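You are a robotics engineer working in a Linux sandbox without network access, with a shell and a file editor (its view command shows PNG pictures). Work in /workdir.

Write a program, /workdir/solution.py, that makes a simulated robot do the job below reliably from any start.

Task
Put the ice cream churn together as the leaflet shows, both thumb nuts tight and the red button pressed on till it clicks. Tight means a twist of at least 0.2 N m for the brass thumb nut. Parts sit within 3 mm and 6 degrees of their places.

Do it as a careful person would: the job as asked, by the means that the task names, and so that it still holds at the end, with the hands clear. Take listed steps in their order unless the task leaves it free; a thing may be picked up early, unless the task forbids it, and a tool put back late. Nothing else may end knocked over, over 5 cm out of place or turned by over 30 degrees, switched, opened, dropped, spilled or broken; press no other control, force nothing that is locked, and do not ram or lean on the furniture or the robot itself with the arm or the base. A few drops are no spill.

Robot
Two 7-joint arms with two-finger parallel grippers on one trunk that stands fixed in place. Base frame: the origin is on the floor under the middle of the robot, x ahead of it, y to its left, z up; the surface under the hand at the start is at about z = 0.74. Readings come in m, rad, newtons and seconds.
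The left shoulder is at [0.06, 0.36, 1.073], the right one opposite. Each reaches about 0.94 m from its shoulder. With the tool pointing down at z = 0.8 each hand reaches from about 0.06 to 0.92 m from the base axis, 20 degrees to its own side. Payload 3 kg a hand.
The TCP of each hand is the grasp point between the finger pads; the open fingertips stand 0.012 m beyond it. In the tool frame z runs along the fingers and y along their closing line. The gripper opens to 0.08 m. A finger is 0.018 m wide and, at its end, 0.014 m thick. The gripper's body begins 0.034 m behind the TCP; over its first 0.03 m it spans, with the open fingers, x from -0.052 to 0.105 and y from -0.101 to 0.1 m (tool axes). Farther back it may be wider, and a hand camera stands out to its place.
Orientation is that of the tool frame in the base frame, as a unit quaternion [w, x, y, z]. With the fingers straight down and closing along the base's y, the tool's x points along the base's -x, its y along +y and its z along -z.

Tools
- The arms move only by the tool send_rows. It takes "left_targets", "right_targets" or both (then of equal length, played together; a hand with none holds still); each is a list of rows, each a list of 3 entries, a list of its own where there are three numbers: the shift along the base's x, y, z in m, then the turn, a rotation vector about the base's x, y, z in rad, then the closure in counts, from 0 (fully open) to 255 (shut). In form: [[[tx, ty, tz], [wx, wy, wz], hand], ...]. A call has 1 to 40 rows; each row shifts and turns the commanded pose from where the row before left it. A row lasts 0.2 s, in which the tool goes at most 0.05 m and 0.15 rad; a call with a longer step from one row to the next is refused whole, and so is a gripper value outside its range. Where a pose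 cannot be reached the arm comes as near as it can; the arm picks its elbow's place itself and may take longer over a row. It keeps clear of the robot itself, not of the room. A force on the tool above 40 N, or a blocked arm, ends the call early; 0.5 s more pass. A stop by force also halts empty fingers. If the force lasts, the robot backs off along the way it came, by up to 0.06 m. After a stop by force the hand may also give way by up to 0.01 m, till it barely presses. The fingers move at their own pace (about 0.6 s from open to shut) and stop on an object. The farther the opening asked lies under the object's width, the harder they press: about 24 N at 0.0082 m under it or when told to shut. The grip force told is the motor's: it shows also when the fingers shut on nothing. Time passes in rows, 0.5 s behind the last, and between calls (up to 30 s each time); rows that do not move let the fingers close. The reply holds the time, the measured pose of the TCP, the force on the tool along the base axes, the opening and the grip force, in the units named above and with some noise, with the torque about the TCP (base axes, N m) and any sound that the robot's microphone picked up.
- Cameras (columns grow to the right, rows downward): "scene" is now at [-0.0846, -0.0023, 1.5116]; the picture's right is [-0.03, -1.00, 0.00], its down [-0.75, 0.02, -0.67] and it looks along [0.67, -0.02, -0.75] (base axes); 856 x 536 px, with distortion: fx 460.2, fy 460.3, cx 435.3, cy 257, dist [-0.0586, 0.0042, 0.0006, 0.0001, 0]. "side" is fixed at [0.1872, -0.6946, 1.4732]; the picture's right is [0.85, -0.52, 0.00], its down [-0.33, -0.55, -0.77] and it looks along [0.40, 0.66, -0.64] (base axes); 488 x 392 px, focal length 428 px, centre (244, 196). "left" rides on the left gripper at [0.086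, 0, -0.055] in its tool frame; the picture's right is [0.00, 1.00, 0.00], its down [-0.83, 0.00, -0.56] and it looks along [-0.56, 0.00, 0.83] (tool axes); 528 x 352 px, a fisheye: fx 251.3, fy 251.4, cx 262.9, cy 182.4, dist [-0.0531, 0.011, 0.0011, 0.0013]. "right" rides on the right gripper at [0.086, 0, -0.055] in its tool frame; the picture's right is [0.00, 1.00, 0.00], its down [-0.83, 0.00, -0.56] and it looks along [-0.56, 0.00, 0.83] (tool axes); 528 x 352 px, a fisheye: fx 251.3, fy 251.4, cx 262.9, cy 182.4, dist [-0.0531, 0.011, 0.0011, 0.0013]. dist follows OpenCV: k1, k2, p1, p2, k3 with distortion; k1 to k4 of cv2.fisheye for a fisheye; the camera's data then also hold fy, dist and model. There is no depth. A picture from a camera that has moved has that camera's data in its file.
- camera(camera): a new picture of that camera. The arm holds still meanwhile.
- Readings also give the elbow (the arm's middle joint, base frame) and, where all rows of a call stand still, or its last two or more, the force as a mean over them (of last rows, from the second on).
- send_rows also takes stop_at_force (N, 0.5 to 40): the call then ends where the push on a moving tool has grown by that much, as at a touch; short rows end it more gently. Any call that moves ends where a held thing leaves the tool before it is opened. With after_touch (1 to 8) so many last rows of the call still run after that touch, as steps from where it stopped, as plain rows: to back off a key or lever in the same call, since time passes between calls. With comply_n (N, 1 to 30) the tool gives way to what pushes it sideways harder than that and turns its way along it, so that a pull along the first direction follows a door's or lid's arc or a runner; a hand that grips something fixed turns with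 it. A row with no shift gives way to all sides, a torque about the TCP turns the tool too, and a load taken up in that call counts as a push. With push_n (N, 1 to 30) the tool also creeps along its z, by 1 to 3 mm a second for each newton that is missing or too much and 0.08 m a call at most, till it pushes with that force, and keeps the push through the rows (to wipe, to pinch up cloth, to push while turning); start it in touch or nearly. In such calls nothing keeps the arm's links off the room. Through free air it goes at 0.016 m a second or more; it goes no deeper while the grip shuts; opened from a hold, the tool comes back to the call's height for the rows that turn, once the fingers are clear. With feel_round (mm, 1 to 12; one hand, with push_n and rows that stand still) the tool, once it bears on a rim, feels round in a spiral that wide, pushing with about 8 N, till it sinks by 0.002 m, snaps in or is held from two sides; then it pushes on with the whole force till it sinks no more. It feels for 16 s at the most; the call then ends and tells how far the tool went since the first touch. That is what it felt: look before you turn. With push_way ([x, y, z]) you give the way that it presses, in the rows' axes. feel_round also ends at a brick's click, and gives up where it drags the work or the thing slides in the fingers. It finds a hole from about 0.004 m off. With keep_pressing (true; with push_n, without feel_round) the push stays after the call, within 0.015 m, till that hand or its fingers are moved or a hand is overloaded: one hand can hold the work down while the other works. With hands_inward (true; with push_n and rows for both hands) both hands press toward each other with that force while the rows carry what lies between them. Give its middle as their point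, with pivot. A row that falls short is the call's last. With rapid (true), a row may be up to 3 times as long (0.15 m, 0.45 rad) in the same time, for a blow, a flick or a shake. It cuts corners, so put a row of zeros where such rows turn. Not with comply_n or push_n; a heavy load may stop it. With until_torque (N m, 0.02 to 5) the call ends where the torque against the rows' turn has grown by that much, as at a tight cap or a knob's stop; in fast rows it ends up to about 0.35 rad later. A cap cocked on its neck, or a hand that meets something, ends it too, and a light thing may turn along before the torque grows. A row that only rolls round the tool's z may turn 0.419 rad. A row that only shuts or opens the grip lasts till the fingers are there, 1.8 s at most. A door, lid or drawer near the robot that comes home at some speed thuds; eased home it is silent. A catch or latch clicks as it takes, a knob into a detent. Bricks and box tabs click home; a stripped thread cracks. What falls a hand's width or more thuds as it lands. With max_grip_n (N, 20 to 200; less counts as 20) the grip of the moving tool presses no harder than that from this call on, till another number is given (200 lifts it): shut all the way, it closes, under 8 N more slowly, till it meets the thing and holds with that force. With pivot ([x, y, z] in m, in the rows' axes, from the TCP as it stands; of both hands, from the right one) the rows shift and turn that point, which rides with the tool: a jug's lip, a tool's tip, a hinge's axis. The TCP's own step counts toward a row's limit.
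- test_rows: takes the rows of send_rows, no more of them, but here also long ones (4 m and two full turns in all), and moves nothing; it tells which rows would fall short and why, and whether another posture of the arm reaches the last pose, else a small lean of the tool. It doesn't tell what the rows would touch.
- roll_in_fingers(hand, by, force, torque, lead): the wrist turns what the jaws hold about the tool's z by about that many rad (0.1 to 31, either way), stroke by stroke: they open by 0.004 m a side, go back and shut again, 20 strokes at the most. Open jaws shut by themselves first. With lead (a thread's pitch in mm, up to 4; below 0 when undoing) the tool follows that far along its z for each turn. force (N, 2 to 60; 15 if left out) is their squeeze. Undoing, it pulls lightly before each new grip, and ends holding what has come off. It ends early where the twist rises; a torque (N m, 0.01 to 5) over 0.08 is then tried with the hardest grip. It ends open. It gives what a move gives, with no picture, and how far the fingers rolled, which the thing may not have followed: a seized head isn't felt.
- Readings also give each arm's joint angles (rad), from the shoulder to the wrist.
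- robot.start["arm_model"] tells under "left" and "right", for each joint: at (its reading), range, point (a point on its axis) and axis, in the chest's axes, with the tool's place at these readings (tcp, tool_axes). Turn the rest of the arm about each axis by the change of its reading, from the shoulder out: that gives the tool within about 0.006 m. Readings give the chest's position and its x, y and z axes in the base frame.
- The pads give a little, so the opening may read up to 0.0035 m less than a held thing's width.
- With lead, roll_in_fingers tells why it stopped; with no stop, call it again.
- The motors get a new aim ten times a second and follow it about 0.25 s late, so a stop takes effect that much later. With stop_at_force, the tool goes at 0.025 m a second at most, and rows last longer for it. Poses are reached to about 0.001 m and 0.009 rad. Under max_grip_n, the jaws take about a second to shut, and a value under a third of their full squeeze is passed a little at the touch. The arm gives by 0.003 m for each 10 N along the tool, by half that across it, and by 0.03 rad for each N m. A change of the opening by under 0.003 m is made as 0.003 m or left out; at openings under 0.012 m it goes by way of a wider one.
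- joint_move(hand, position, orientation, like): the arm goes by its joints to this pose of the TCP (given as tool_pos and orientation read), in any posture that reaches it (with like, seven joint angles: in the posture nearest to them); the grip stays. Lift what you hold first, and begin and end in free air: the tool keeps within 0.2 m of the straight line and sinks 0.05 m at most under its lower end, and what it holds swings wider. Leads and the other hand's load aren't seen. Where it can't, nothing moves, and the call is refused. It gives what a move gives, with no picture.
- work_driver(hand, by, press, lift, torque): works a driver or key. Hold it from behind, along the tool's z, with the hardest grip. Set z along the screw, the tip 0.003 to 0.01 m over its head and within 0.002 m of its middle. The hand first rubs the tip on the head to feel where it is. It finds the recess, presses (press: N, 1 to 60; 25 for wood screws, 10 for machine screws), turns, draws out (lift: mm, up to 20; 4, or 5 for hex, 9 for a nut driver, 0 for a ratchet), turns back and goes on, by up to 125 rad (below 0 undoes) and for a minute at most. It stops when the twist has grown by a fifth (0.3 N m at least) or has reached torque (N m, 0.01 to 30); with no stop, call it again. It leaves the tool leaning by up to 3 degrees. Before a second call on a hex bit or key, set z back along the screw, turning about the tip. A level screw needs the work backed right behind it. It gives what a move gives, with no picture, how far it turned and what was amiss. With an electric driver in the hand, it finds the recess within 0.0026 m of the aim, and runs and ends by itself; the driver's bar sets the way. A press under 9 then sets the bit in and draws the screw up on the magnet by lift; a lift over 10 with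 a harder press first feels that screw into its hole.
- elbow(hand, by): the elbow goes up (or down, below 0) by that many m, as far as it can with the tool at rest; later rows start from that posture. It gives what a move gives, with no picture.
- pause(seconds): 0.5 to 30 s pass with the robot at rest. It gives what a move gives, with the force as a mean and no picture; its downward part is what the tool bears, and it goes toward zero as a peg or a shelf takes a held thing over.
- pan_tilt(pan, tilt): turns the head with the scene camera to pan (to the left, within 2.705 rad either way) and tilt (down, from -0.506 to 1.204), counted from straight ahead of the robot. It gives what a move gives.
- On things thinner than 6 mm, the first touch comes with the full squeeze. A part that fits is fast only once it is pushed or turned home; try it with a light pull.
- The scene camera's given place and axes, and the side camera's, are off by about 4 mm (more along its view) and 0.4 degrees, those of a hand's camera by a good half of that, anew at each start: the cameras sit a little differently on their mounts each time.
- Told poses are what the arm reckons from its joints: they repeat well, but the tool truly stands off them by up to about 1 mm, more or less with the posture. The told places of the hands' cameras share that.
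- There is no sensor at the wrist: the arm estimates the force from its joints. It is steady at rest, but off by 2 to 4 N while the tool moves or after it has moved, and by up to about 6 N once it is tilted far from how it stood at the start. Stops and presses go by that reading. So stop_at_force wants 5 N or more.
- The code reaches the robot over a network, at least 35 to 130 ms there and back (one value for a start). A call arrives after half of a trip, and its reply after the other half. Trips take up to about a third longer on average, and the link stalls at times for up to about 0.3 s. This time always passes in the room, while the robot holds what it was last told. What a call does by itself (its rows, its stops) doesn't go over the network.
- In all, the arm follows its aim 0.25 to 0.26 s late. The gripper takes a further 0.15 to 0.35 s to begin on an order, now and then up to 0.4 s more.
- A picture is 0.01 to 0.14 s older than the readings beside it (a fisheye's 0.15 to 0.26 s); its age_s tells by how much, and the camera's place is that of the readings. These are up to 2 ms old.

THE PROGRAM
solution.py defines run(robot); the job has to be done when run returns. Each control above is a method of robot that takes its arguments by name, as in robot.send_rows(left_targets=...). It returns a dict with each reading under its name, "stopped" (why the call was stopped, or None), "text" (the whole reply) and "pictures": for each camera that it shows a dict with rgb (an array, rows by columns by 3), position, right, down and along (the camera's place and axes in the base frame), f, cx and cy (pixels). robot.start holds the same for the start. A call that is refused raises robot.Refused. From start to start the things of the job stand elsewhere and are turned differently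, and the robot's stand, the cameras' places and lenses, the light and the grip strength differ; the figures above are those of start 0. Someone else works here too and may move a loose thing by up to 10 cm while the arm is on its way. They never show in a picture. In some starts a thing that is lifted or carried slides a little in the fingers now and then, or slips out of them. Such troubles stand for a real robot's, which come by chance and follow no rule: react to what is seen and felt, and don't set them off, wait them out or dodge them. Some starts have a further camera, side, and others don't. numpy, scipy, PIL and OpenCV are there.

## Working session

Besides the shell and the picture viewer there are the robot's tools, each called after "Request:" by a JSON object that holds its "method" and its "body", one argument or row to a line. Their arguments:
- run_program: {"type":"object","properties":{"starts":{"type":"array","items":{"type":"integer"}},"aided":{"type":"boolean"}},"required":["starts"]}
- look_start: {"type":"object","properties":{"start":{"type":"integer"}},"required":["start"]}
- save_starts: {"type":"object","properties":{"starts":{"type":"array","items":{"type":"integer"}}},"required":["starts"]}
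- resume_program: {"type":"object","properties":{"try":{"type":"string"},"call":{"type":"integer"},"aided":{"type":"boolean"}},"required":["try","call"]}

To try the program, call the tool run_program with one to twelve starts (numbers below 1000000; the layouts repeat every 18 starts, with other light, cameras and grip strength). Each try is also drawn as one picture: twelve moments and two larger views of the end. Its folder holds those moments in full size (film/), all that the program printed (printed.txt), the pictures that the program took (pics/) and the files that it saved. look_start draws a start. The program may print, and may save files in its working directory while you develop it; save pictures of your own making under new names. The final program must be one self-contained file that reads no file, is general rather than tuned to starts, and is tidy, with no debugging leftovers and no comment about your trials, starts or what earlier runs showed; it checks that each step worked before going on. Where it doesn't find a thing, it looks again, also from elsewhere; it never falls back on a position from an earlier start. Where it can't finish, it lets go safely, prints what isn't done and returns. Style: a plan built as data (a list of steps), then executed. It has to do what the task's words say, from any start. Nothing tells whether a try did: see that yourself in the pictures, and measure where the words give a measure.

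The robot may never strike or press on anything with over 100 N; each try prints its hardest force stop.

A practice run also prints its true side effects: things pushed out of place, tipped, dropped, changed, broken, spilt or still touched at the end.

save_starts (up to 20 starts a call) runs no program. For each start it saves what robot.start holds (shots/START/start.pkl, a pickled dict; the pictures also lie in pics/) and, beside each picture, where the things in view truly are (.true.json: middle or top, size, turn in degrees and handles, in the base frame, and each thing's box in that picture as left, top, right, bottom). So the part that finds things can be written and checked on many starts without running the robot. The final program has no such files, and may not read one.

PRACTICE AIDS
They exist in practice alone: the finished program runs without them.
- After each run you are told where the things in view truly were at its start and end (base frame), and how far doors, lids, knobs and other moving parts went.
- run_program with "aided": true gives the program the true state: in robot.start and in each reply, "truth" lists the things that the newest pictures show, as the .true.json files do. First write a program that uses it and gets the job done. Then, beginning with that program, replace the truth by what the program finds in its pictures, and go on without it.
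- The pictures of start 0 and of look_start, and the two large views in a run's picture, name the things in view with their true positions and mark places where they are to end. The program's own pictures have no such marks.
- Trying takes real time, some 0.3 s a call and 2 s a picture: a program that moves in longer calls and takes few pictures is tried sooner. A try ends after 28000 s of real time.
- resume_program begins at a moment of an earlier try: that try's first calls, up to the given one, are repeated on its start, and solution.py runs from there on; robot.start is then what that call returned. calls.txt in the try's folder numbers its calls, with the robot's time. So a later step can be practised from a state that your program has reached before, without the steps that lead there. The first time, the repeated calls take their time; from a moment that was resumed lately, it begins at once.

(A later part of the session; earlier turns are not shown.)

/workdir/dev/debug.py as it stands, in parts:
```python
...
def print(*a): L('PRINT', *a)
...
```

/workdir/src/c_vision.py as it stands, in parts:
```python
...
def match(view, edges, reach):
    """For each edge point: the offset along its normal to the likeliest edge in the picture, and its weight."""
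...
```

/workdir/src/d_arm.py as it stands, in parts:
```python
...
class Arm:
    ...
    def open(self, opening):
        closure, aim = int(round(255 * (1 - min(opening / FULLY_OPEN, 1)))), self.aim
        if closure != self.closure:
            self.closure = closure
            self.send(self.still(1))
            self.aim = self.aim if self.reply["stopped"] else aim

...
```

```bash
cd /workdir && cut -c1-330 runs/007_start2/log.txt | grep -v "detect\|camera\|park" | head -150
```

```text
#1 pan_tilt  {pan: 0.05,tilt: 0.8} 
      TRUE pail (566,86) z 0..150 yaw -94.0 tilt 0
      TRUE can (464,297) z 0..88 yaw -48.0 tilt 0
      TRUE paddle (667,284) z 0..163 yaw -123.0 tilt 0
      TRUE lid (497,525) z 0..28 yaw -145.0 tilt 0
      TRUE bridge (653,-288) z 0..26 yaw -18.0 tilt 0
      TRUE crank (466,-355) z 0..44 yaw 54.0 tilt 0
      TRUE nut (674,-132) z 0..16 yaw -59.0 tilt 0
      TRUE nut (390,148) z 0..16 yaw -142.0 tilt 0
      TRUE button (458,-126) z 0..16 yaw 89.0 tilt 0
#5  find>travel {left: 17} t=24.7 (619.2,264.3,309.9) F[0.5,-1.1,1.5] Tz0.07 o=80.0 g=0.0 q7=-1.131 
    calib [0.99 0.   2.75] [-0.01 -0.02 -0.06]
#7  inspect_pail>travel {left: 8} t=28.5 (554.8,121.7,241.0) F[0.0,0.0,1.8] Tz0.06 o=80.0 g=0.0 q7=-0.653 
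    fit refine pail q=0.89 (567.3,85.5,0.1) yaw 86.2 tilt 0.1 d=[ -0.77 -10.09  -0.08] r=[-0.02 -0.06 -0.14]
#9 test_rows do>first_reachable>can_follow {left: 5} every row is in reach
#10  do>take>travel {left: 10} t=32.2 (426.9,283.4,132.4) F[0.5,-0.3,3.1] Tz-0.07 o=80.0 g=0.0 q7=-0.749 
    fit refine can q=0.91 (464.2,295.8,0.4) yaw -4.8 tilt 0.1 d=[  2.44 -10.89   0.43] r=[ -0.02  -0.11 -10.4 ]
#12  do>take>open {left: 1} t=33.8 (427.1,283.2,132.4) F[1.1,0.7,3.0] Tz-0.08 o=29.8 g=0.0 q7=-0.747 
#13  do>take {left: 4} t=35.2 (429.1,271.9,96.0) F[0.5,0.7,0.4] Tz0.09 o=29.8 g=0.0 q7=-0.733 
    fit refine can q=0.82 (463.6,296.3,-0.0) yaw 5.7 tilt 0.2 d=[-0.56  0.47 -0.47] r=[-0.01 -0.12  0.12]
#15  do>take>settle {left: 1} t=36.3 (428.9,272.8,91.7) F[-0.4,-0.9,0.8] Tz0.2 o=29.8 g=0.0 q7=-0.738 
#16  do>take>settle {left: 3} t=37.6 (429.2,271.6,92.0) F[-0.3,1.0,0.4] Tz0.02 o=29.8 g=0.0 q7=-0.728 
#17  do>take>settle {left: 3} t=38.8 (429.0,272.7,92.4) F[0.9,-0.7,2.2] Tz0.0 o=29.8 g=0.0 q7=-0.703 
#18  do>take>settle {left: 3} t=40.1 (429.6,271.3,91.8) F[-0.5,-1.0,0.2] Tz0.05 o=29.8 g=0.0 q7=-0.709 
#19  do>take>open {left: 1} t=41.3 (429.7,271.5,91.9) F[0.7,-0.8,-0.4] Tz0.02 o=3.4 g=32.4 q7=-0.735 
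      TRUE can (464,295) z 0..88 yaw -50.0 tilt 0
    fit take can q=0.80 (464.2,293.9,0.1) yaw 4.3 tilt 0.3 d=[ 0.6  -2.36  0.18] r=[-0.07 -0.06 -1.25]
#21  do>line_up>travel {left: 24} t=47.0 (536.7,58.5,128.1) F[0.3,0.9,-0.4] Tz0.15 o=3.4 g=33.5 q7=-0.255 
      TRUE can (567,85) z 34..125 yaw -44.0 tilt 1
    fit check_hold can q=0.61 (565.9,83.8,35.2) yaw 9.5 tilt 1.1 d=[ 1.39 -0.31  0.26] r=[0.64 0.04 1.41]
    fit check_pail pail q=0.78 (566.3,85.7,0.3) yaw 86.5 tilt 0.2 d=[-1.04  0.2   0.26] r=[ 0.03 -0.15  0.25]
#23  do>line_up>settle {left: 1} t=48.2 (535.9,58.6,119.2) F[1.6,-0.2,0.3] Tz0.09 o=3.4 g=32.9 q7=-0.222 
      TRUE can (566,86) z 27..116 yaw -43.0 tilt 1
#24  do>line_up>settle {left: 3} t=49.5 (535.6,58.6,120.4) F[-0.2,-1.2,0.4] Tz0.01 o=3.4 g=33.1 q7=-0.218 
      TRUE can (566,86) z 29..117 yaw -43.0 tilt 0
#25  do>line_up>settle {left: 3} t=50.8 (535.1,59.6,120.7) F[-0.6,1.1,-1.9] Tz0.12 o=3.4 g=33.2 q7=-0.218 
      TRUE can (566,87) z 29..117 yaw -43.0 tilt 0
#26  do>line_up>settle {left: 3} t=52.0 (535.1,59.0,120.8) F[-0.7,-0.1,0.1] Tz0.04 o=3.4 g=33.3 q7=-0.216 
    fit check_hold can q=0.68 (566.1,85.4,28.6) yaw 10.7 tilt 0.2 d=[0.15 0.17 0.03] r=[ 0.19 -0.    0.74]
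    fit check_pail pail q=0.75 (566.9,85.7,0.3) yaw 86.1 tilt 0.3 d=[ 0.62 -0.01 -0.06] r=[ 0.03 -0.06 -0.34]
#28  do>line_up>settle {left: 1} t=53.1 (535.0,58.7,118.9) F[1.0,-0.5,-0.4] Tz0.16 o=3.4 g=33.3 q7=-0.216 
      TRUE can (566,86) z 27..115 yaw -43.0 tilt 0
#29  do>line_up>settle {left: 3} t=54.4 (536.0,59.6,120.2) F[0.2,-0.7,-0.4] Tz0.05 o=3.4 g=32.9 q7=-0.216 
      TRUE can (567,87) z 28..117 yaw -44.0 tilt 0
#30  do>line_up>settle {left: 3} t=55.6 (534.8,59.5,118.7) F[0.1,-0.5,0.2] Tz0.13 o=3.4 g=32.9 q7=-0.215 
      TRUE can (566,87) z 27..116 yaw -44.0 tilt 0
#31  do>line_up>settle {left: 3} t=56.9 (536.1,58.8,119.6) F[0.7,-1.1,-1.3] Tz0.02 o=3.4 g=33.0 q7=-0.218 
      TRUE can (567,86) z 27..116 yaw -43.0 tilt 0
#32  do>set_in>lower {left: 14,stop_at_force: 5} t=59.4 (535.6,58.9,109.0) F[1.1,-0.3,0.0] Tz0.0 o=3.4 g=33.1 q7=-0.216 stopped in row 10 (left hand): touch
      TRUE can (567,86) z 17..106 yaw -43.0 tilt 0
#33  do>set_in {left: 5,push_n: 8,feel_round: 3} t=76.9 (538.6,58.4,102.8) F[-3.2,1.0,5.9] Tz0.01 o=3.2 g=33.2 q7=-0.19 the left tool went since the first touch: [0.0027, -0.0002, -0.0007]
      TRUE pail (568,87) z 0..150 yaw -96.0 tilt 0
      TRUE can (569,86) z 12..101 yaw -41.0 tilt 1
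#34  do>set_in>lower {left: 1,stop_at_force: 5} t=77.7 (538.7,58.4,102.8) F[-2.8,1.3,6.6] Tz0.16 o=3.2 g=33.2 q7=-0.199 
#36  do>let_go>open {left: 1} t=80.0 (538.6,58.5,102.8) F[-0.1,-0.3,-1.0] Tz0.01 o=10.2 g=0.1 q7=-0.199 
      TRUE can (569,87) z 12..100 yaw -41.0 tilt 0
#37  do>rise {left: 3} t=81.2 (538.4,58.1,149.3) F[0.1,-0.3,-0.6] Tz-0.11 o=10.2 g=0.0 q7=-0.218 
#38  do>open {left: 1} t=82.9 (538.5,58.0,149.1) F[0.0,-0.3,-0.5] Tz-0.11 o=80.0 g=0.1 q7=-0.218 
    fit check_pail pail q=0.83 (568.8,85.9,0.1) yaw 84.2 tilt 0.3 d=[ 1.89  0.2  -0.21] r=[-0.   -0.   -1.88]
    fit do can q=0.72 (568.6,86.8,12.1) yaw 7.7 tilt 0.5 d=[-0.13  0.93  0.04] r=[ 0.4   0.47 -1.52]
PRINT SEATED can [ 0.91  0.23 12.04] 0.7218543046357616
#40 test_rows do>first_reachable>can_follow {left: 5} every row is in reach
#41  do>take>travel {left: 10} t=86.1 (668.1,283.8,186.9) F[1.5,-0.6,1.7] Tz0.11 o=80.0 g=0.0 q7=-0.461 
    fit refine paddle q=0.95 (667.9,283.2,0.1) yaw 57.5 tilt 0.1 d=[-0.06 -0.15  0.12] r=[ 0.05  0.03 -0.02]
#43  do>take>open {left: 1} t=87.6 (667.9,283.5,186.4) F[1.1,-1.9,1.9] Tz-0.13 o=33.4 g=0.0 q7=-0.459 
#44  do>take {left: 4} t=89.0 (667.9,283.7,149.9) F[-0.6,-1.4,3.2] Tz0.15 o=33.4 g=0.1 q7=-0.463 
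    fit refine paddle q=0.94 (667.8,283.3,0.2) yaw 57.3 tilt 0.1 d=[-0.13  0.16  0.11] r=[ 0.05  0.01 -0.18]
#46  do>take>settle {left: 1} t=90.0 (667.7,283.7,146.0) F[0.9,0.1,1.4] Tz0.2 o=33.4 g=0.0 q7=-0.463 
#47  do>take>settle {left: 3} t=91.4 (668.1,282.2,147.5) F[-0.1,1.1,0.3] Tz-0.04 o=33.4 g=0.1 q7=-0.468 
#48  do>take>settle {left: 3} t=92.7 (667.8,283.3,146.5) F[1.0,1.5,0.7] Tz0.11 o=33.4 g=0.0 q7=-0.463 
#49  do>take>settle {left: 3} t=93.9 (668.2,283.4,146.2) F[1.1,-0.5,-0.6] Tz0.0 o=33.4 g=0.1 q7=-0.473 
#50  do>take>open {left: 1} t=95.2 (668.3,283.4,146.3) F[1.2,-0.3,-0.5] Tz-0.01 o=7.7 g=33.0 q7=-0.473 
    fit take paddle q=0.95 (667.9,283.2,0.7) yaw 57.4 tilt 0.3 d=[ 0.18 -0.11  0.45] r=[0.12 0.15 0.11]
#52  do>line_up>travel {left: 21} t=100.3 (567.4,86.8,258.4) F[0.4,1.1,2.0] Tz-0.02 o=7.7 g=33.3 q7=0.394 
      TRUE paddle (567,87) z 112..275 yaw -96.0 tilt 1
    fit check_hold paddle q=0.90 (568.2,85.8,113.2) yaw 83.7 tilt 0.3 d=[ 0.35 -0.57 -0.45] r=[0.12 0.12 0.02]
    fit check_pail pail q=0.95 (569.3,85.6,-0.6) yaw 84.2 tilt 0.2 d=[ 0.5  -0.35 -0.68] r=[-0.02  0.08 -0.06]
#54  do>line_up>settle {left: 2} t=101.6 (569.0,87.0,248.5) F[-0.3,0.6,1.7] Tz0.14 o=7.7 g=32.9 q7=0.394 
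      TRUE paddle (568,87) z 102..266 yaw -96.0 tilt 1
#55  do>line_up>settle {left: 3} t=102.8 (568.9,87.0,248.1) F[2.1,-0.9,-0.3] Tz0.09 o=7.7 g=32.9 q7=0.403 
      TRUE paddle (568,87) z 101..265 yaw -96.0 tilt 1
#56  do>line_up>settle {left: 3} t=104.1 (568.8,87.0,248.8) F[1.0,0.1,-0.5] Tz0.03 o=7.7 g=33.3 q7=0.403 
#57  do>line_up>settle {left: 3} t=105.3 (568.7,85.8,248.6) F[0.3,-2.0,1.3] Tz0.11 o=7.7 g=33.5 q7=0.405 
      TRUE paddle (568,86) z 102..266 yaw -96.0 tilt 1
    fit check_hold paddle q=0.90 (569.5,84.6,103.4) yaw 84.2 tilt 0.3 d=[ 0.08 -0.21 -0.03] r=[ 0.01 -0.04  0.12]
    fit check_pail pail q=0.95 (569.2,85.3,-0.5) yaw 84.3 tilt 0.2 d=[-0.1  -0.21  0.08] r=[-0.02  0.03  0.12]
#59  do>line_up>settle {left: 1} t=106.4 (568.6,85.7,247.6) F[0.3,-1.7,1.1] Tz0.06 o=7.7 g=32.6 q7=0.405 
      TRUE paddle (568,86) z 101..264 yaw -96.0 tilt 1
#60  do>line_up>settle {left: 3} t=107.7 (568.4,87.5,247.5) F[-0.3,0.0,0.8] Tz0.01 o=7.7 g=32.9 q7=0.407 
      TRUE paddle (567,87) z 101..264 yaw -96.0 tilt 0
#61  do>line_up>settle {left: 3} t=108.9 (568.4,85.8,247.8) F[-0.6,0.2,1.0] Tz0.12 o=7.7 g=34.3 q7=0.405 
#62  do>line_up>settle {left: 3} t=110.2 (569.3,87.0,247.7) F[1.2,-0.6,0.1] Tz0.02 o=7.7 g=33.1 q7=0.403 
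      TRUE paddle (569,87) z 101..264 yaw -96.0 tilt 1
#63  do>set_in>lower {left: 40,stop_at_force: 5} t=118.8 (569.3,86.7,187.8) F[0.3,-1.3,1.7] Tz0.1 o=7.7 g=32.6 q7=0.412 
      TRUE paddle (569,87) z 41..205 yaw -96.0 tilt 1
#64  do>set_in>lower {left: 23,stop_at_force: 5} t=123.5 (570.1,86.7,162.6) F[0.3,0.3,1.5] Tz-0.01 o=7.7 g=33.1 q7=0.4 stopped in row 20 (left hand): touch
      TRUE can (569,86) z 12..100 yaw -41.0 tilt 0
      TRUE paddle (569,86) z 16..180 yaw -96.0 tilt 1
#65  do>set_in {left: 5,push_n: 8,feel_round: 3} t=140.8 (570.5,84.0,162.0) F[3.4,0.9,7.4] Tz0.08 o=7.7 g=33.0 q7=0.394 the left tool went since the first touch: [0.0006, -0.0025, -0.0005]
      TRUE pail (568,86) z 0..150 yaw -96.0 tilt 0
      TRUE can (568,86) z 12..100 yaw -45.0 tilt 0
      TRUE paddle (569,84) z 16..179 yaw -97.0 tilt 0
#66  do>set_in>lower {left: 4,stop_at_force: 5} t=142.1 (569.3,84.0,162.2) F[1.4,-1.5,-0.5] Tz0.04 o=7.7 g=32.9 q7=0.408 stopped in row 3 (left hand): touch
      TRUE paddle (568,84) z 16..179 yaw -96.0 tilt 0
#68  do>let_go>open {left: 1} t=143.4 (568.8,82.9,162.1) F[1.0,1.0,-0.4] Tz0.0 o=27.5 g=0.0 q7=0.405 
#69  do>rise {left: 3} t=144.6 (568.2,83.8,212.2) F[-0.5,-0.6,-1.8] Tz-0.25 o=27.5 g=0.1 q7=0.403 
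#70  do>open {left: 1} t=146.3 (568.3,83.8,212.1) F[-0.5,-0.7,-1.8] Tz-0.24 o=80.0 g=0.1 q7=0.403 
    fit check_pail pail q=0.93 (568.7,85.3,-0.4) yaw 84.2 tilt 0.1 d=[-0.52 -0.04  0.15] r=[-0.04  0.04 -0.15]
    fit do paddle q=0.32 (573.5,87.1,10.3) yaw 90.1 tilt 1.8 d=[ 4.84  1.75 -3.28] r=[1.79 0.1  5.92]
PRINT SEATED paddle [ 2.23 -4.63 10.71] 0.3242009132420091
#72 test_rows do>first_reachable>can_follow {left: 5} every row is in reach
#73  do>take>travel {left: 18} t=151.2 (495.1,539.6,65.5) F[-1.3,-0.2,0.4] Tz0.07 o=80.0 g=0.0 q7=-1.403 
    fit refine lid q=0.94 (496.9,523.0,0.2) yaw -13.5 tilt 0.0 d=[  0.72 -16.81   0.17] r=[ -0.    -0.03 -10.82]
#75  do>take>open {left: 1} t=152.6 (495.2,539.3,65.4) F[-0.3,0.1,0.3] Tz0.16 o=54.1 g=0.0 q7=-1.401 
#76  do>take {left: 5} t=154.2 (496.5,523.7,29.3) F[-1.5,0.8,2.2] Tz0.07 o=54.1 g=0.1 q7=-1.44 
    fit refine lid q=0.97 (496.7,524.4,0.4) yaw -0.9 tilt 0.1 d=[-0.21  1.34  0.2 ] r=[ 0.   -0.04  1.74]
#78  do>take>settle {left: 1} t=155.3 (496.5,524.3,26.0) F[0.9,0.1,1.4] Tz0.14 o=54.1 g=0.0 q7=-1.445 
#79  do>take>settle {left: 3} t=156.6 (496.4,524.3,26.1) F[0.0,0.5,0.6] Tz0.0 o=54.1 g=0.1 q7=-1.454 
#80  do>take>settle {left: 3} t=157.8 (496.7,524.4,27.3) F[0.1,-0.6,2.6] Tz0.02 o=54.1 g=0.1 q7=-1.454 
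#81  do>take>settle {left: 3} t=159.0 (497.1,524.4,26.5) F[0.9,-0.6,0.7] Tz0.11 o=54.1 g=0.1 q7=-1.463 
#82  do>take>open {left: 1} t=160.8 (496.8,524.5,26.2) F[-0.1,-0.2,0.8] Tz0.0 o=27.0 g=33.0 q7=-1.47 
      TRUE lid (496,525) z 0..28 yaw -145.0 tilt 0
    fit take lid q=0.93 (496.6,524.2,-0.1) yaw -3.3 tilt 0.2 d=[-0.08 -0.21 -0.45] r=[ 0.12 -0.08 -0.61]
#84  do>line_up>travel {left: 32} t=168.2 (569.1,87.0,215.6) F[-0.9,0.2,1.1] Tz0.05 o=27.0 g=33.0 q7=-0.44 
      TRUE lid (569,87) z 189..218 yaw -148.0 tilt 0
    fit check_hold lid q=0.84 (569.2,86.6,189.4) yaw -5.7 tilt 0.2 d=[-0.2   0.29 -0.06] r=[-0.01  0.04 -0.46]
    fit check_pail pail q=0.90 (569.0,85.4,-0.2) yaw 84.2 tilt 0.1 d=[0.29 0.12 0.15] r=[-0.02  0.03  0.02]
#86  do>line_up>settle {left: 1} t=169.3 (569.1,87.1,207.1) F[2.1,0.3,1.0] Tz0.01 o=27.0 g=33.0 q7=-0.443 
      TRUE lid (569,88) z 181..209 yaw -148.0 tilt 0
#87  do>line_up>settle {left: 3} t=170.6 (569.0,86.1,206.8) F[-0.3,1.2,-0.7] Tz-0.06 o=27.0 g=33.1 q7=-0.433 
      TRUE lid (569,86) z 181..209 yaw -148.0 tilt 0
#88  do>line_up>settle {left: 3} t=171.8 (568.9,85.8,206.7) F[0.4,0.5,0.8] Tz0.02 o=27.0 g=33.5 q7=-0.424 
      TRUE lid (568,86) z 180..209 yaw -148.0 tilt 0
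#89  do>line_up>settle {left: 3} t=173.1 (568.5,86.1,206.7) F[0.5,0.4,2.1] Tz0.0 o=27.0 g=32.6 q7=-0.44 
    fit check_hold lid q=0.80 (568.8,85.8,180.2) yaw -5.4 tilt 0.3 d=[0.07 0.2  0.26] r=[ 0.04 -0.04 -0.7 ]
    fit check_pail pail q=0.90 (569.1,85.6,-0.5) yaw 84.2 tilt 0.1 d=[ 0.1   0.18 -0.24] r=[-0.01  0.03 -0.01]
#91  do>line_up>settle {left: 1} t=174.2 (568.7,86.1,206.7) F[0.4,0.4,2.1] Tz0.01 o=27.0 g=33.1 q7=-0.44 
#92  do>line_up>settle {left: 3} t=175.5 (568.7,86.2,205.4) F[0.5,-0.1,2.8] Tz0.07 o=27.0 g=33.5 q7=-0.431 
      TRUE lid (568,86) z 179..208 yaw -148.0 tilt 0
#93  do>line_up>settle {left: 3} t=176.8 (568.7,86.2,205.9) F[0.1,0.6,0.8] Tz0.05 o=27.0 g=32.6 q7=-0.431 
#94  do>line_up>settle {left: 3} t=178.0 (568.4,85.2,206.0) F[0.2,-0.4,0.3] Tz0.13 o=27.0 g=32.8 q7=-0.426 
#95  do>drop_in>lower {left: 40,stop_at_force: 5} t=184.2 (568.7,84.7,168.7) F[1.1,-0.3,0.7] Tz0.07 o=27.0 g=32.9 q7=-0.456 stopped in row 28 (left hand): touch
      TRUE lid (568,86) z 142..171 yaw -148.0 tilt 0
#96  do>drop_in {left: 5,push_n: 8,feel_round: 3} t=187.9 (569.6,83.7,144.2) F[-0.9,-1.3,1.0] Tz0.05 o=27.0 g=32.9 q7=-0.464 the left tool went since the first touch: [0.0004, -0.0009, -0.0245] | stopped in row 5 (left hand): it sank and bears again, or is held from two sides; the commanded pose is now the measured one
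      TRUE lid (569,84) z 118..146 yaw -148.0 tilt 0
#98  do>let_go>open {left: 1} t=189.3 (569.6,83.7,144.3) F[-0.7,-1.4,0.9] Tz0.06 o=39.0 g=0.1 q7=-0.464 
      TRUE paddle (568,85) z 16..179 yaw -96.0 tilt 0
      TRUE lid (568,86) z 93..121 yaw -147.0 tilt 0
#99  do>rise {left: 3} t=190.6 (569.5,84.3,194.4) F[1.1,-2.6,-0.5] Tz-0.05 o=39.0 g=0.0 q7=-0.442 
#100  do>open {left: 1} t=192.3 (569.5,84.3,194.4) F[1.0,-2.5,0.3] Tz-0.06 o=80.0 g=0.0 q7=-0.442 
```

View /workdir/runs/007_start2/film.png

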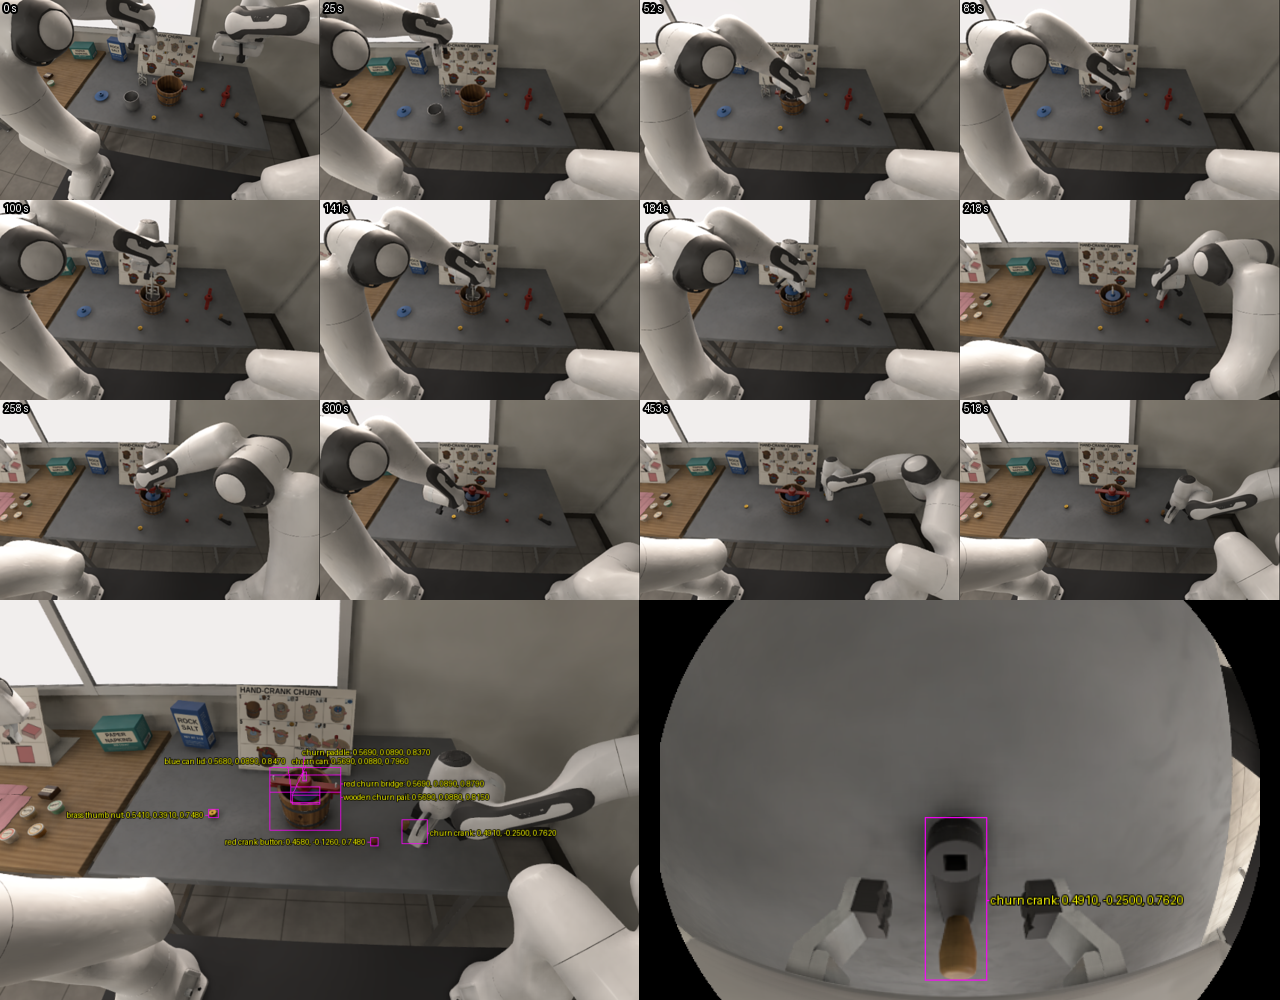

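```bash
cd /workdir && cat > dev/lg.py <<'E'
# lg.py run from to [skip-regex]
import sys,re,glob
f=glob.glob(f'/workdir/runs/*{sys.argv[1]}/log.txt')[0]; a,b=int(sys.argv[2]),int(sys.argv[3]); skip=sys.argv[4] if len(sys.argv)>4 else 'ZZZZ'
n=0; out=[]
for l in open(f):
    m=re.match(r'#(\d+)',l); n=int(m[1]) if m else n
    if not a<=n<=b or re.search(' camera |>park|every row is in|'+skip,l): continue
    l=re.sub(r' q7=\S+| t=\S+|the commanded pose is now the measured one|\((left|right) hand\)','',l.strip()); l=re.sub(' +',' ',l)
    if not m: l=f' {n} '+l
    if '>settle' in l:
        k=len(out)
        while k and 'TRUE' in out[k-1]: k-=1
        if k and '>settle' in out[k-1]: out=out[:k-1]
    out.append(l[:420])
print('\n'.join(out))
E
python3 dev/lg.py 007_start2 101 261 'take|refine|>open|detect'
```

```text
 101 fit check_pail pail q=0.90 (568.9,85.5,-0.3) yaw 84.1 tilt 0.1 d=[-0.16 -0.05 0.15] r=[ 0.01 -0.04 -0.08]
 101 fit do lid q=0.94 (569.1,84.5,93.0) yaw -5.6 tilt 1.2 d=[ 0.39 -1.18 -0.64] r=[1.04 0.8 0.27]
 101 PRINT SEATED lid [-1.14 -0.51 93.36] 0.9403973509933775
#102 test_rows do>first_reachable>can_follow {right: 8} right hand would fall short: row 7, 8 (row 7: the arm would meet the other arm; short by 0.098 m and 0.349 rad; no clear posture reaches the last pose from here)
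#103 test_rows do>first_reachable>can_follow {right: 7} right hand would fall short: row 6, 7 (row 6: the arm would meet the other arm; short by 0.098 m and 0.349 rad; no clear posture reaches the last pose from here)
#104 test_rows do>first_reachable>can_follow {right: 7} right hand would fall short: row 6, 7 (row 6: the arm would meet the other arm; short by 0.098 m and 0.349 rad; no clear posture reaches the last pose from here)
#105 test_rows do>first_reachable>can_follow {right: 7} right hand would fall short: row 6, 7 (row 6: the arm would meet the other arm; short by 0.099 m and 0.436 rad; no clear posture reaches the last pose from here)
#106 test_rows do>first_reachable>can_follow {right: 7} right hand would fall short: row 6, 7 (row 6: the arm would meet the other arm; short by 0.099 m and 0.436 rad; no clear posture reaches the last pose from here)
#107 test_rows do>first_reachable>can_follow {right: 7} right hand would fall short: row 6, 7 (row 6: the arm would meet the other arm; short by 0.099 m and 0.349 rad; no clear posture reaches the last pose from here)
 111 calib [ 0.89 0.98 -0.96] [-0.02 0. -0.06]
#121 bring_in_reach>set_down>travel {right: 5} (649.5,-250.0,38.2) F[2.4,0.1,-2.1] Tz0.01 o=41.8 g=32.6
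 121 TRUE bridge (650,-249) z 15..43 yaw -17.0 tilt 1
 122 TRUE bridge (650,-250) z 15..43 yaw -17.0 tilt 1
 122 fit check_hold bridge q=0.86 (650.5,-250.6,15.1) yaw 162.5 tilt 0.7 d=[-0.24 -0.14 -0.46] r=[0.19 0.45 0.04]
#123 do>bring_in_reach>set_down {right: 2} (648.8,-250.2,28.0) F[0.3,0.4,-2.6] Tz0.02 o=41.8 g=32.8
 123 TRUE bridge (649,-250) z 6..32 yaw -17.0 tilt 0
#124 bring_in_reach>set_down>lower {right: 5,stop_at_force: 5} (648.9,-250.3,22.5) F[1.9,0.5,-1.4] Tz-0.05 o=41.8 g=33.2
 124 TRUE bridge (650,-250) z 0..26 yaw -17.0 tilt 0
 125 TRUE bridge (649,-250) z 0..26 yaw -17.0 tilt 0
#126 bring_in_reach>set_down>rise {right: 2} (648.8,-250.3,51.3) F[0.8,0.0,-0.4] Tz0.04 o=69.8 g=0.1
 138 TRUE bridge (650,-249) z 0..26 yaw -17.0 tilt 0
#140 do>line_up>travel {right: 28} (567.9,87.0,212.4) F[1.4,-0.2,-3.2] Tz0.07 o=43.0 g=33.1
 140 TRUE bridge (569,88) z 181..226 yaw -95.0 tilt 7
 141 TRUE bridge (570,88) z 181..226 yaw -95.0 tilt 7
 141 fit check_hold bridge q=0.80 (568.6,86.0,189.7) yaw 85.4 tilt 6.9 d=[-3.33 0.15 0.14] r=[ 0.3 6.98 -0.7 ]
 141 fit check_pail pail q=0.91 (568.5,85.3,-1.3) yaw 84.1 tilt 0.2 d=[-0.36 -0.25 -0.98] r=[-0.1 0.12 -0.02]
#145 do>line_up>settle {right: 3} (564.8,85.3,202.2) F[1.1,0.3,-2.4] Tz-0.07 o=43.0 g=32.6
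 145 TRUE bridge (567,87) z 179..208 yaw -96.0 tilt 1
 146 fit check_hold bridge q=0.80 (567.7,85.3,179.7) yaw 84.4 tilt 0.6 d=[ 0.12 0.17 -0.04] r=[ 0.06 0.01 -0.08]
 146 fit check_pail pail q=0.90 (568.3,85.3,-1.2) yaw 84.0 tilt 0.2 d=[-0.29 -0.02 0.06] r=[-0.06 0.04 -0.05]
#150 do>line_up>settle {right: 3} (565.6,85.9,201.7) F[1.5,-0.4,-2.0] Tz0.1 o=43.0 g=32.6
#151 do>set_in>lower {right: 40,stop_at_force: 5} (565.9,85.6,171.4) F[0.9,0.1,-1.4] Tz-0.04 o=43.0 g=33.4 stopped in row 22 : touch
 151 TRUE bridge (568,87) z 149..177 yaw -96.0 tilt 0
#152 do>set_in {right: 5,push_n: 8,feel_round: 3} (562.2,86.3,163.7) F[0.9,0.2,-1.6] Tz0.0 o=43.0 g=33.0 the right tool went since the first touch: [-0.0041, 0.0005, -0.0074] | stopped in row 5 : it sank and bears again, or is held from two sides; 
 152 TRUE pail (568,87) z 0..150 yaw -97.0 tilt 0
 152 TRUE can (568,88) z 12..100 yaw -44.0 tilt 0
 152 TRUE paddle (567,88) z 15..182 yaw -91.0 tilt 2
 152 TRUE lid (567,88) z 93..123 yaw -144.0 tilt 1
 152 TRUE bridge (564,88) z 131..179 yaw -95.0 tilt 8
#153 do>set_in>lower {right: 14,stop_at_force: 5} (562.3,86.2,163.3) F[1.2,0.4,-2.7] Tz0.01 o=43.0 g=33.1 stopped in row 4 : touch
 153 TRUE bridge (564,87) z 130..180 yaw -95.0 tilt 8
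 155 TRUE paddle (567,88) z 15..181 yaw -91.0 tilt 2
 155 TRUE lid (567,88) z 93..121 yaw -144.0 tilt 0
 155 TRUE bridge (566,86) z 125..178 yaw -95.0 tilt 7
#156 do>rise {right: 3} (562.2,86.4,213.5) F[1.0,0.0,-0.3] Tz-0.12 o=56.0 g=0.0
 158 fit check_pail pail q=0.85 (568.9,86.1,-1.3) yaw 83.0 tilt 0.2 d=[ 0.63 0.86 -0.09] r=[ 0.01 0. -0.99]
 158 fit do bridge q=0.93 (566.4,86.6,138.0) yaw 84.7 tilt 6.9 d=[-2.69 -0. 14.3 ] r=[ 6.74 -2.26 1.54]
 158 PRINT SEATED bridge [ -0.38 2.68 139.3 ] 0.9300411522633745
#159 test_rows do>first_reachable>can_follow {left: 7} left hand would fall short: row 5, 6, 7 (row 5: the arm would meet the other arm; short by 0.039 m and 0.192 rad; another posture of the arm reaches the last pose)
#160 test_rows do>first_reachable>can_follow {left: 9} left hand would fall short: row 7, 8, 9 (row 7: the arm would meet the other arm; short by 0.04 m and 0.175 rad; another posture of the arm reaches the last pose)
#161 test_rows do>first_reachable>can_follow {left: 7} left hand would fall short: row 5, 6, 7 (row 5: the arm would meet the other arm; short by 0.039 m and 0.227 rad; another posture of the arm reaches the last pose)
#162 test_rows do>first_reachable>can_follow {left: 9} left hand would fall short: row 7, 8, 9 (row 7: the arm would meet the other arm; short by 0.041 m and 0.209 rad; another posture of the arm reaches the last pose)
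 165 PRINT nut: the nut is not where it was
#166 recover>rise {right: 3} (389.5,156.3,96.3) F[0.7,0.2,-0.7] Tz-0.05 o=80.0 g=0.1
 170 TRUE nut (416,164) z 0..16 yaw -140.0 tilt 1
 171 TRUE nut (436,177) z 0..16 yaw -137.0 tilt 0
 172 TRUE nut (469,198) z 0..16 yaw -136.0 tilt 0
 174 PRINT nut: the nut is not where it was
#175 recover>rise {left: 3} (402.2,155.8,60.3) F[0.6,-0.4,0.5] Tz0.08 o=51.0 g=0.0
 187 TRUE nut (468,197) z 0..16 yaw -136.0 tilt 0
#189 do>line_up>travel {left: 17} (580.5,180.8,178.4) F[-1.2,-0.2,1.1] Tz0.04 o=25.9 g=32.5
 189 TRUE nut (581,182) z 162..178 yaw 159.0 tilt 0
 190 fit check_hold nut q=0.69 (581.2,180.5,161.5) yaw -65.5 tilt 1.9 d=[0.58 1.6 0.04] r=[-1.15 -1.06 -1.37]
 190 fit check_pail pail q=0.65 (569.2,87.0,0.4) yaw 83.5 tilt 0.1 d=[0.36 0.84 1.78] r=[ 0.13 -0.04 0.46]
#194 do>line_up>settle {left: 3} (579.9,180.4,173.7) F[0.7,-3.9,23.5] Tz0.09 o=25.9 g=33.2
 194 TRUE pail (569,88) z 0..151 yaw -97.0 tilt 0
 194 TRUE can (569,88) z 12..101 yaw -44.0 tilt 0
 194 TRUE paddle (568,88) z 16..180 yaw -90.0 tilt 1
 194 TRUE bridge (567,87) z 126..178 yaw -95.0 tilt 7
 194 TRUE nut (580,181) z 156..176 yaw 160.0 tilt 7
 195 TRUE lid (568,89) z 93..122 yaw -144.0 tilt 0
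 195 fit check_hold nut q=0.73 (580.1,180.3,156.9) yaw -63.8 tilt 4.8 d=[-1.52 0.01 -0.08] r=[ 0.82 4.74 -2.54]
 195 fit check_pail pail q=0.76 (569.7,88.3,0.8) yaw 83.8 tilt 0.0 d=[0.48 1.3 0.4 ] r=[ 0.08 -0.04 0.34]
#198 do>line_up>settle {left: 3} (579.6,183.1,171.1) F[-0.7,-2.6,26.5] Tz0.09 o=25.8 g=33.0
 198 TRUE bridge (567,88) z 127..177 yaw -95.0 tilt 6
 198 TRUE nut (579,183) z 156..176 yaw 165.0 tilt 6
#199 do>screw_on>lower {left: 7,stop_at_force: 5} (580.2,182.9,171.6) F[0.6,-0.6,1.4] Tz0.17 o=25.8 g=32.7 stopped in row 4 : touch
 199 TRUE nut (580,183) z 157..176 yaw 165.0 tilt 7
#200 roll_in_fingers do>screw_on {hand: left,by: 31,force: 15,torque: 0.26,lead: 1.0} (579.4,185.4,174.9) F[0.4,-1.9,1.1] Tz0.19 o=40.8 g=0.0 fingers rolled: 17.628 | strokes: 7
 200 TRUE paddle (568,88) z 15..181 yaw -89.0 tilt 2
 200 TRUE bridge (566,87) z 124..179 yaw -95.0 tilt 8
 200 TRUE nut (576,185) z 157..176 yaw -126.0 tilt 8
#202 roll_in_fingers do>screw_on {hand: left,by: 31,force: 15,torque: 0.26,lead: 1.0} (579.4,184.8,171.7) F[-1.9,-1.2,2.5] Tz0.12 o=0.0 g=18.9 heard: thud | fingers rolled: 6.458 | strokes: 3 | stopped: the grip shut on nothing
 202 TRUE paddle (569,89) z 16..179 yaw -89.0 tilt 0
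 202 TRUE bridge (569,89) z 126..152 yaw -97.0 tilt 0
 202 TRUE nut (541,391) z 0..16 yaw -168.0 tilt 0
#206 do>rise {left: 3} (579.3,185.2,221.2) F[1.0,-0.4,-0.9] Tz-0.04 o=35.0 g=0.0
 208 fit check_pail pail q=0.81 (570.1,87.0,-0.3) yaw 83.6 tilt 0.1 d=[ 0.35 -1.26 -1.14] r=[ 0.01 -0.03 -0.26]
 208 fit do nut q=0.02 (582.1,178.9,138.1) yaw -66.2 tilt 0.1 d=[ 1.59 -1.51 5.39] r=[0.08 0.09 0.25]
 208 PRINT SEATED nut [ 92.68 -1.75 138.38] 0.02040816326530612
 220 TRUE nut (675,-131) z 0..16 yaw -59.0 tilt 0
#222 do>line_up>travel {right: 19} (558.8,-7.1,179.8) F[0.7,0.6,-1.2] Tz-0.05 o=26.1 g=32.4
 222 TRUE nut (559,-7) z 164..181 yaw -66.0 tilt 1
 223 TRUE nut (559,-6) z 164..180 yaw -66.0 tilt 1
 223 fit check_hold nut q=0.92 (560.3,-6.6,163.1) yaw 23.7 tilt 1.1 d=[-0.02 -0.3 0.25] r=[ 0.38 -0.5 -0.7 ]
 223 fit check_pail pail q=0.75 (570.3,86.1,-0.4) yaw 83.5 tilt 0.2 d=[ 0.26 -0.9 -0.15] r=[-0.23 -0.08 -0.11]
#227 do>line_up>settle {right: 3} (557.9,-7.3,170.7) F[0.4,-0.5,-2.1] Tz0.06 o=26.1 g=33.0
 227 TRUE nut (558,-7) z 156..172 yaw -67.0 tilt 0
 228 fit check_hold nut q=0.86 (559.2,-7.4,154.3) yaw 23.4 tilt 0.5 d=[ 0.39 0.18 -0.22] r=[ 0.36 -0.45 0.14]
 228 fit check_pail pail q=0.72 (570.2,85.3,-0.8) yaw 83.4 tilt 0.4 d=[-0.11 -0.78 -0.33] r=[-0.19 -0.05 -0.03]
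#229 do>line_up>settle {right: 1} (557.7,-7.0,168.8) F[1.0,0.1,-0.8] Tz0.06 o=26.1 g=33.2
 229 TRUE nut (558,-7) z 153..170 yaw -67.0 tilt 1
#230 do>screw_on>lower {right: 7,stop_at_force: 5} (558.0,-6.7,165.0) F[1.8,0.8,-0.6] Tz-0.03 o=26.1 g=33.3 stopped in row 5 : touch
 230 TRUE nut (558,-7) z 150..166 yaw -67.0 tilt 1
#231 roll_in_fingers do>screw_on {hand: right,by: 31,force: 15,torque: 0.26,lead: 1.0} (557.8,-7.6,162.2) F[1.4,1.3,0.2] Tz-0.04 o=0.0 g=7.6 heard: thud, thud, thud, thud | fingers rolled: 2.094 | strokes: 2 | stopped: the grip shut on nothing
 231 TRUE nut (1033,885) z -741..-712 yaw 51.0 tilt 90
#235 do>rise {right: 3} (557.2,-7.8,212.5) F[1.3,0.2,-0.8] Tz-0.11 o=35.0 g=0.0
 237 fit check_pail pail q=0.71 (570.7,86.9,-1.2) yaw 83.7 tilt 0.4 d=[ 0.43 1.61 -0.45] r=[ 0.02 -0.04 0.24]
 237 fit do nut q=0.05 (556.4,-8.8,135.0) yaw 24.8 tilt 0.5 d=[-3.38 -3.24 2.66] r=[ 0.16 -0.25 1.17]
 237 PRINT SEATED nut [-97.61 2.99 135.65] 0.05154639175257732
#238 test_rows do>first_reachable>can_follow {right: 7} right hand would fall short: row 6, 7 (row 6: joint 1 at its end (1 is at the shoulder); short by 0.017 m and 0.035 rad; another posture of the arm reaches the last pose)
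#239 test_rows do>first_reachable>can_follow {right: 8} right hand would fall short: row 7, 8 (row 7: joint 1 at its end (1 is at the shoulder); short by 0.017 m and 0.07 rad; another posture of the arm reaches the last pose)
 250 TRUE crank (467,-355) z 0..44 yaw 55.0 tilt 0
#252 bring_in_reach>set_down>travel {right: 8} (473.9,-274.6,29.2) F[2.1,0.0,0.3] Tz-0.14 o=24.6 g=33.1
 252 TRUE crank (492,-250) z 14..59 yaw 54.0 tilt 0
 253 fit check_hold crank q=0.81 (475.0,-275.3,14.6) yaw 54.3 tilt 0.7 d=[ 0.03 -0.12 0.2 ] r=[ 0.57 -0.01 0.02]
#254 do>bring_in_reach>set_down {right: 1} (473.9,-274.4,18.9) F[0.9,-0.8,-1.1] Tz0.14 o=24.6 g=33.1
 254 TRUE crank (492,-250) z 4..48 yaw 54.0 tilt 0
#255 bring_in_reach>set_down>lower {right: 5,stop_at_force: 5} (474.3,-273.6,14.9) F[1.8,1.0,0.0] Tz0.09 o=24.6 g=33.3 stopped in row 5 : touch
 255 TRUE crank (492,-249) z 0..44 yaw 54.0 tilt 0
 256 TRUE crank (491,-250) z 0..44 yaw 54.0 tilt 0
#257 bring_in_reach>set_down>rise {right: 2} (473.6,-274.3,44.9) F[0.9,-1.2,-2.6] Tz-0.13 o=51.5 g=0.1
#258 test_rows do>first_reachable>can_follow {right: 6} right hand would fall short: row 5, 6 (row 5: joint 1 at its end (1 is at the shoulder); short by 0.015 m and 0.035 rad; another posture of the arm reaches the last pose)
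#259 test_rows do>first_reachable>can_follow {right: 7} right hand would fall short: row 6, 7 (row 6: joint 1 at its end (1 is at the shoulder); short by 0.018 m and 0.087 rad; another posture of the arm reaches the last pose)
#260 test_rows do>first_reachable>can_follow {left: 8} left hand would fall short: row 3, 4, 5, 6 (row 3: the arm would meet the other arm; short by 0.099 m and 0.244 rad; another posture of the arm reaches the last pose)
#261 test_rows do>first_reachable>can_follow {left: 9} left hand would fall short: row 3, 4, 5, 6 (row 3: the arm would meet the other arm; short by 0.099 m and 0.244 rad; another posture of the arm reaches the last pose)
 261 Traceback (most recent call last):
 261 File "solution.py", line 1184, in run
 261 try: _run(_R)
 261 ~~~~^^^^
 261 File "solution.py", line 1122, in run
 261 job.do(step)
 261 ~~~~~~^^^^^^
 261 File "solution.py", line 1079, in do
 261 arm, seat = transfer.arm, inv(self.pail.frame) @ transfer.goal
 261 ^^^^^^^^^^^^
 261 AttributeError: 'NoneType' object has no attribute 'arm'
 261 
 261 END cpu 23.201227505
```

```bash
cd /workdir && python3 dev/lg.py 007_start1 4 45 '>open'
```

```text
 4 detect leaflet 0.8s 0.76 (956.7,199.2,0.3) yaw 88.3 tilt 0.2; 0.76 (956.7,199.2,0.3) yaw 88.3 tilt 0.2; 0.76 (956.7,199.2,0.3) yaw 88.3 tilt 0.2
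 4 detect pail 1.4s 0.82 (557.6,104.6,0.2) yaw 106.7 tilt 0.0; 0.82 (557.6,104.6,0.2) yaw 106.7 tilt 0.0; 0.40 (568.0,101.9,-0.0) yaw 101.4 tilt 0.0
 4 detect lid 0.3s 1.00 (587.4,508.6,-0.0) yaw 9.1 tilt 0.0; 0.00 (636.7,361.5,0.0) yaw 0.0 tilt 0.0; 0.00 (628.3,359.0,0.0) yaw 0.0 tilt 0.0
 4 detect bridge 1.3s 0.97 (710.0,-327.9,0.0) yaw 92.9 tilt 0.0; 0.97 (710.0,-327.9,0.0) yaw 92.9 tilt 0.0; 0.96 (710.0,-327.9,0.0) yaw 92.9 tilt 0.0
 4 detect can 0.4s 0.90 (555.7,324.2,-0.0) yaw -5.4 tilt 0.0; 0.88 (555.6,324.1,0.0) yaw 3.6 tilt 0.0; 0.62 (869.8,33.5,0.0) yaw -9.1 tilt 0.0
 4 detect paddle 1.0s 0.44 (688.1,322.2,0.0) yaw 5.4 tilt 0.0; 0.27 (310.3,511.2,-0.0) yaw 18.8 tilt 0.0; 0.20 (290.7,484.9,-0.0) yaw 59.5 tilt 0.0
 4 detect crank 4.2s 0.36 (329.2,462.8,-0.0) yaw 52.9 tilt 0.0; 0.35 (1015.5,474.9,-0.0) yaw 10.4 tilt 0.0; 0.35 (310.1,541.4,0.0) yaw 49.6 tilt 0.0
 4 detect nut 0.3s 1.00 (584.5,-167.0,0.0) yaw 22.4 tilt 0.0; 1.00 (584.5,-167.0,0.0) yaw 22.4 tilt 0.0; 0.97 (584.0,-167.8,-0.0) yaw 4.8 tilt 0.0
 4 detect nut 0.2s 1.00 (584.3,-167.2,-0.0) yaw 22.0 tilt 0.0; 1.00 (584.5,-167.1,-0.0) yaw 21.7 tilt 0.0; 0.97 (584.0,-167.8,-0.0) yaw 4.2 tilt 0.0
 4 detect button 0.3s 1.00 (880.6,-165.9,-0.0) yaw 1.5 tilt 0.0; 1.00 (880.5,-165.9,0.0) yaw 1.4 tilt 0.0; 1.00 (710.8,-422.2,-0.0) yaw -1.6 tilt 0.0
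 4 detect carton 0.6s 0.65 (1042.7,569.7,-0.0) yaw 65.8 tilt 0.0; 0.62 (1040.6,571.9,-0.1) yaw 80.5 tilt 0.0; 0.43 (1074.2,586.9,0.0) yaw -6.9 tilt 0.0
#5 find>travel {left: 17} (607.6,274.5,310.7) F[0.6,-0.1,1.5] Tz0.21 o=80.0 g=0.0
 6 calib [-1.36 1.39 2.39] [ 0. -0.05 -0.03]
 6 detect paddle 1.3s 0.71 (671.1,307.7,-0.0) yaw 3.6 tilt 0.0; 0.36 (557.1,368.5,0.0) yaw 50.2 tilt 0.0; 0.31 (677.4,303.3,-0.0) yaw 73.0 tilt 0.0
 6 detect crank 7.4s 0.92 (695.3,80.6,-0.0) yaw -70.6 tilt 0.0; 0.53 (399.5,-81.1,0.0) yaw -82.0 tilt 0.0; 0.51 (400.1,-79.3,-0.0) yaw -84.4 tilt 0.0
#7 inspect_pail>travel {left: 8} (535.4,125.3,241.5) F[1.6,-0.3,1.5] Tz0.15 o=80.0 g=0.1
 8 fit refine pail q=0.82 (546.8,102.4,0.4) yaw 116.5 tilt 0.1 d=[-10.84 -2.15 0.26] r=[-0.11 -0.01 9.8 ]
#10 do>take>travel {left: 10} (517.1,307.6,132.4) F[0.8,-0.6,0.2] Tz-0.03 o=80.0 g=0.0
 11 fit refine can q=0.81 (546.8,321.9,0.7) yaw -11.7 tilt 0.2 d=[-8.9 -2.39 0.69] r=[-0.07 -0.15 -6.31]
#13 do>take {left: 4} (508.2,304.9,96.6) F[3.2,-0.4,0.6] Tz0.24 o=29.6 g=0.1
 14 fit refine can q=0.79 (546.5,323.3,-1.1) yaw -5.6 tilt 0.3 d=[-0.24 1.44 -1.74] r=[-0.04 -0.07 -0.16]
#15 do>take>settle {left: 1} (508.2,306.3,90.3) F[3.0,-0.4,-0.6] Tz0.12 o=29.6 g=0.1
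 16 TRUE can (546,323) z 0..88 yaw -117.0 tilt 0
 17 fit take can q=0.73 (546.7,322.3,-0.2) yaw -3.2 tilt 0.3 d=[ 0.16 -1.01 0.86] r=[-0.18 0.06 2.24]
#18 do>line_up>travel {left: 23} (508.3,86.4,128.0) F[1.4,-0.1,-2.3] Tz0.27 o=3.6 g=19.9
 18 TRUE can (545,103) z 36..126 yaw -118.0 tilt 1
 19 fit check_hold can q=0.70 (545.8,102.5,37.0) yaw -2.9 tilt 0.5 d=[-0.2 -0.07 0.18] r=[ 0.27 0.06 -0.64]
 19 fit check_pail pail q=0.69 (545.4,103.7,0.2) yaw 114.6 tilt 0.2 d=[-1.34 1.28 -0.24] r=[-0.07 -0.04 -1.85]
#23 do>line_up>settle {left: 3} (506.8,88.9,118.8) F[0.5,1.6,-2.0] Tz0.09 o=3.6 g=20.4
 23 TRUE can (545,105) z 28..117 yaw -119.0 tilt 0
 24 TRUE can (545,105) z 28..117 yaw -119.0 tilt 0
 24 fit check_hold can q=0.69 (545.5,104.6,28.2) yaw -4.8 tilt 0.3 d=[-0.29 -0.15 0.07] r=[ 0.09 -0.07 -0.3 ]
 24 fit check_pail pail q=0.62 (545.5,103.5,0.9) yaw 113.6 tilt 0.2 d=[ 0.01 -0.21 0.67] r=[ 0.04 -0.04 -0.98]
#28 do>line_up>settle {left: 3} (507.1,89.2,118.0) F[2.3,-0.7,-1.7] Tz0.1 o=3.6 g=19.3
 28 TRUE can (545,104) z 27..116 yaw -121.0 tilt 0
#29 do>set_in>lower {left: 13,stop_at_force: 5} (506.9,89.1,102.6) F[2.8,0.6,-0.3] Tz0.16 o=3.6 g=19.7 stopped in row 13 : touch
 29 TRUE can (545,104) z 12..100 yaw -121.0 tilt 0
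#32 do>rise {left: 3} (507.6,89.0,152.6) F[1.6,0.8,-0.7] Tz0.04 o=9.2 g=0.0
 34 fit check_pail pail q=0.70 (545.5,103.1,0.2) yaw 112.5 tilt 0.2 d=[ 0.03 -0.4 -0.65] r=[-0.06 0.04 -1.17]
 34 fit do can q=0.76 (545.5,104.3,12.0) yaw -6.6 tilt 0.3 d=[-0.02 1.14 -0.2 ] r=[0.55 0.1 0.98]
 34 PRINT SEATED can [ 1.07 -0.42 11.8 ] 0.759090909090909
#36 do>take>travel {left: 9} (671.7,307.6,186.5) F[0.5,1.0,0.2] Tz0.0 o=79.8 g=0.0
 37 fit refine paddle q=0.95 (667.2,307.7,0.1) yaw 3.7 tilt 0.0 d=[-3.81 -0.03 0.14] r=[-0.03 0.01 0.08]
#39 do>take {left: 4} (667.6,307.9,150.2) F[0.9,0.7,1.2] Tz0.16 o=34.2 g=0.1
 40 fit refine paddle q=0.89 (666.9,308.4,0.5) yaw 3.9 tilt 0.1 d=[-0.33 0.77 0.34] r=[0.04 0.07 0.18]
#44 do>take>settle {left: 3} (666.5,308.2,146.5) F[2.9,0.7,0.4] Tz0.11 o=34.2 g=0.1
 45 TRUE paddle (666,309) z 0..163 yaw 4.0 tilt 0
```

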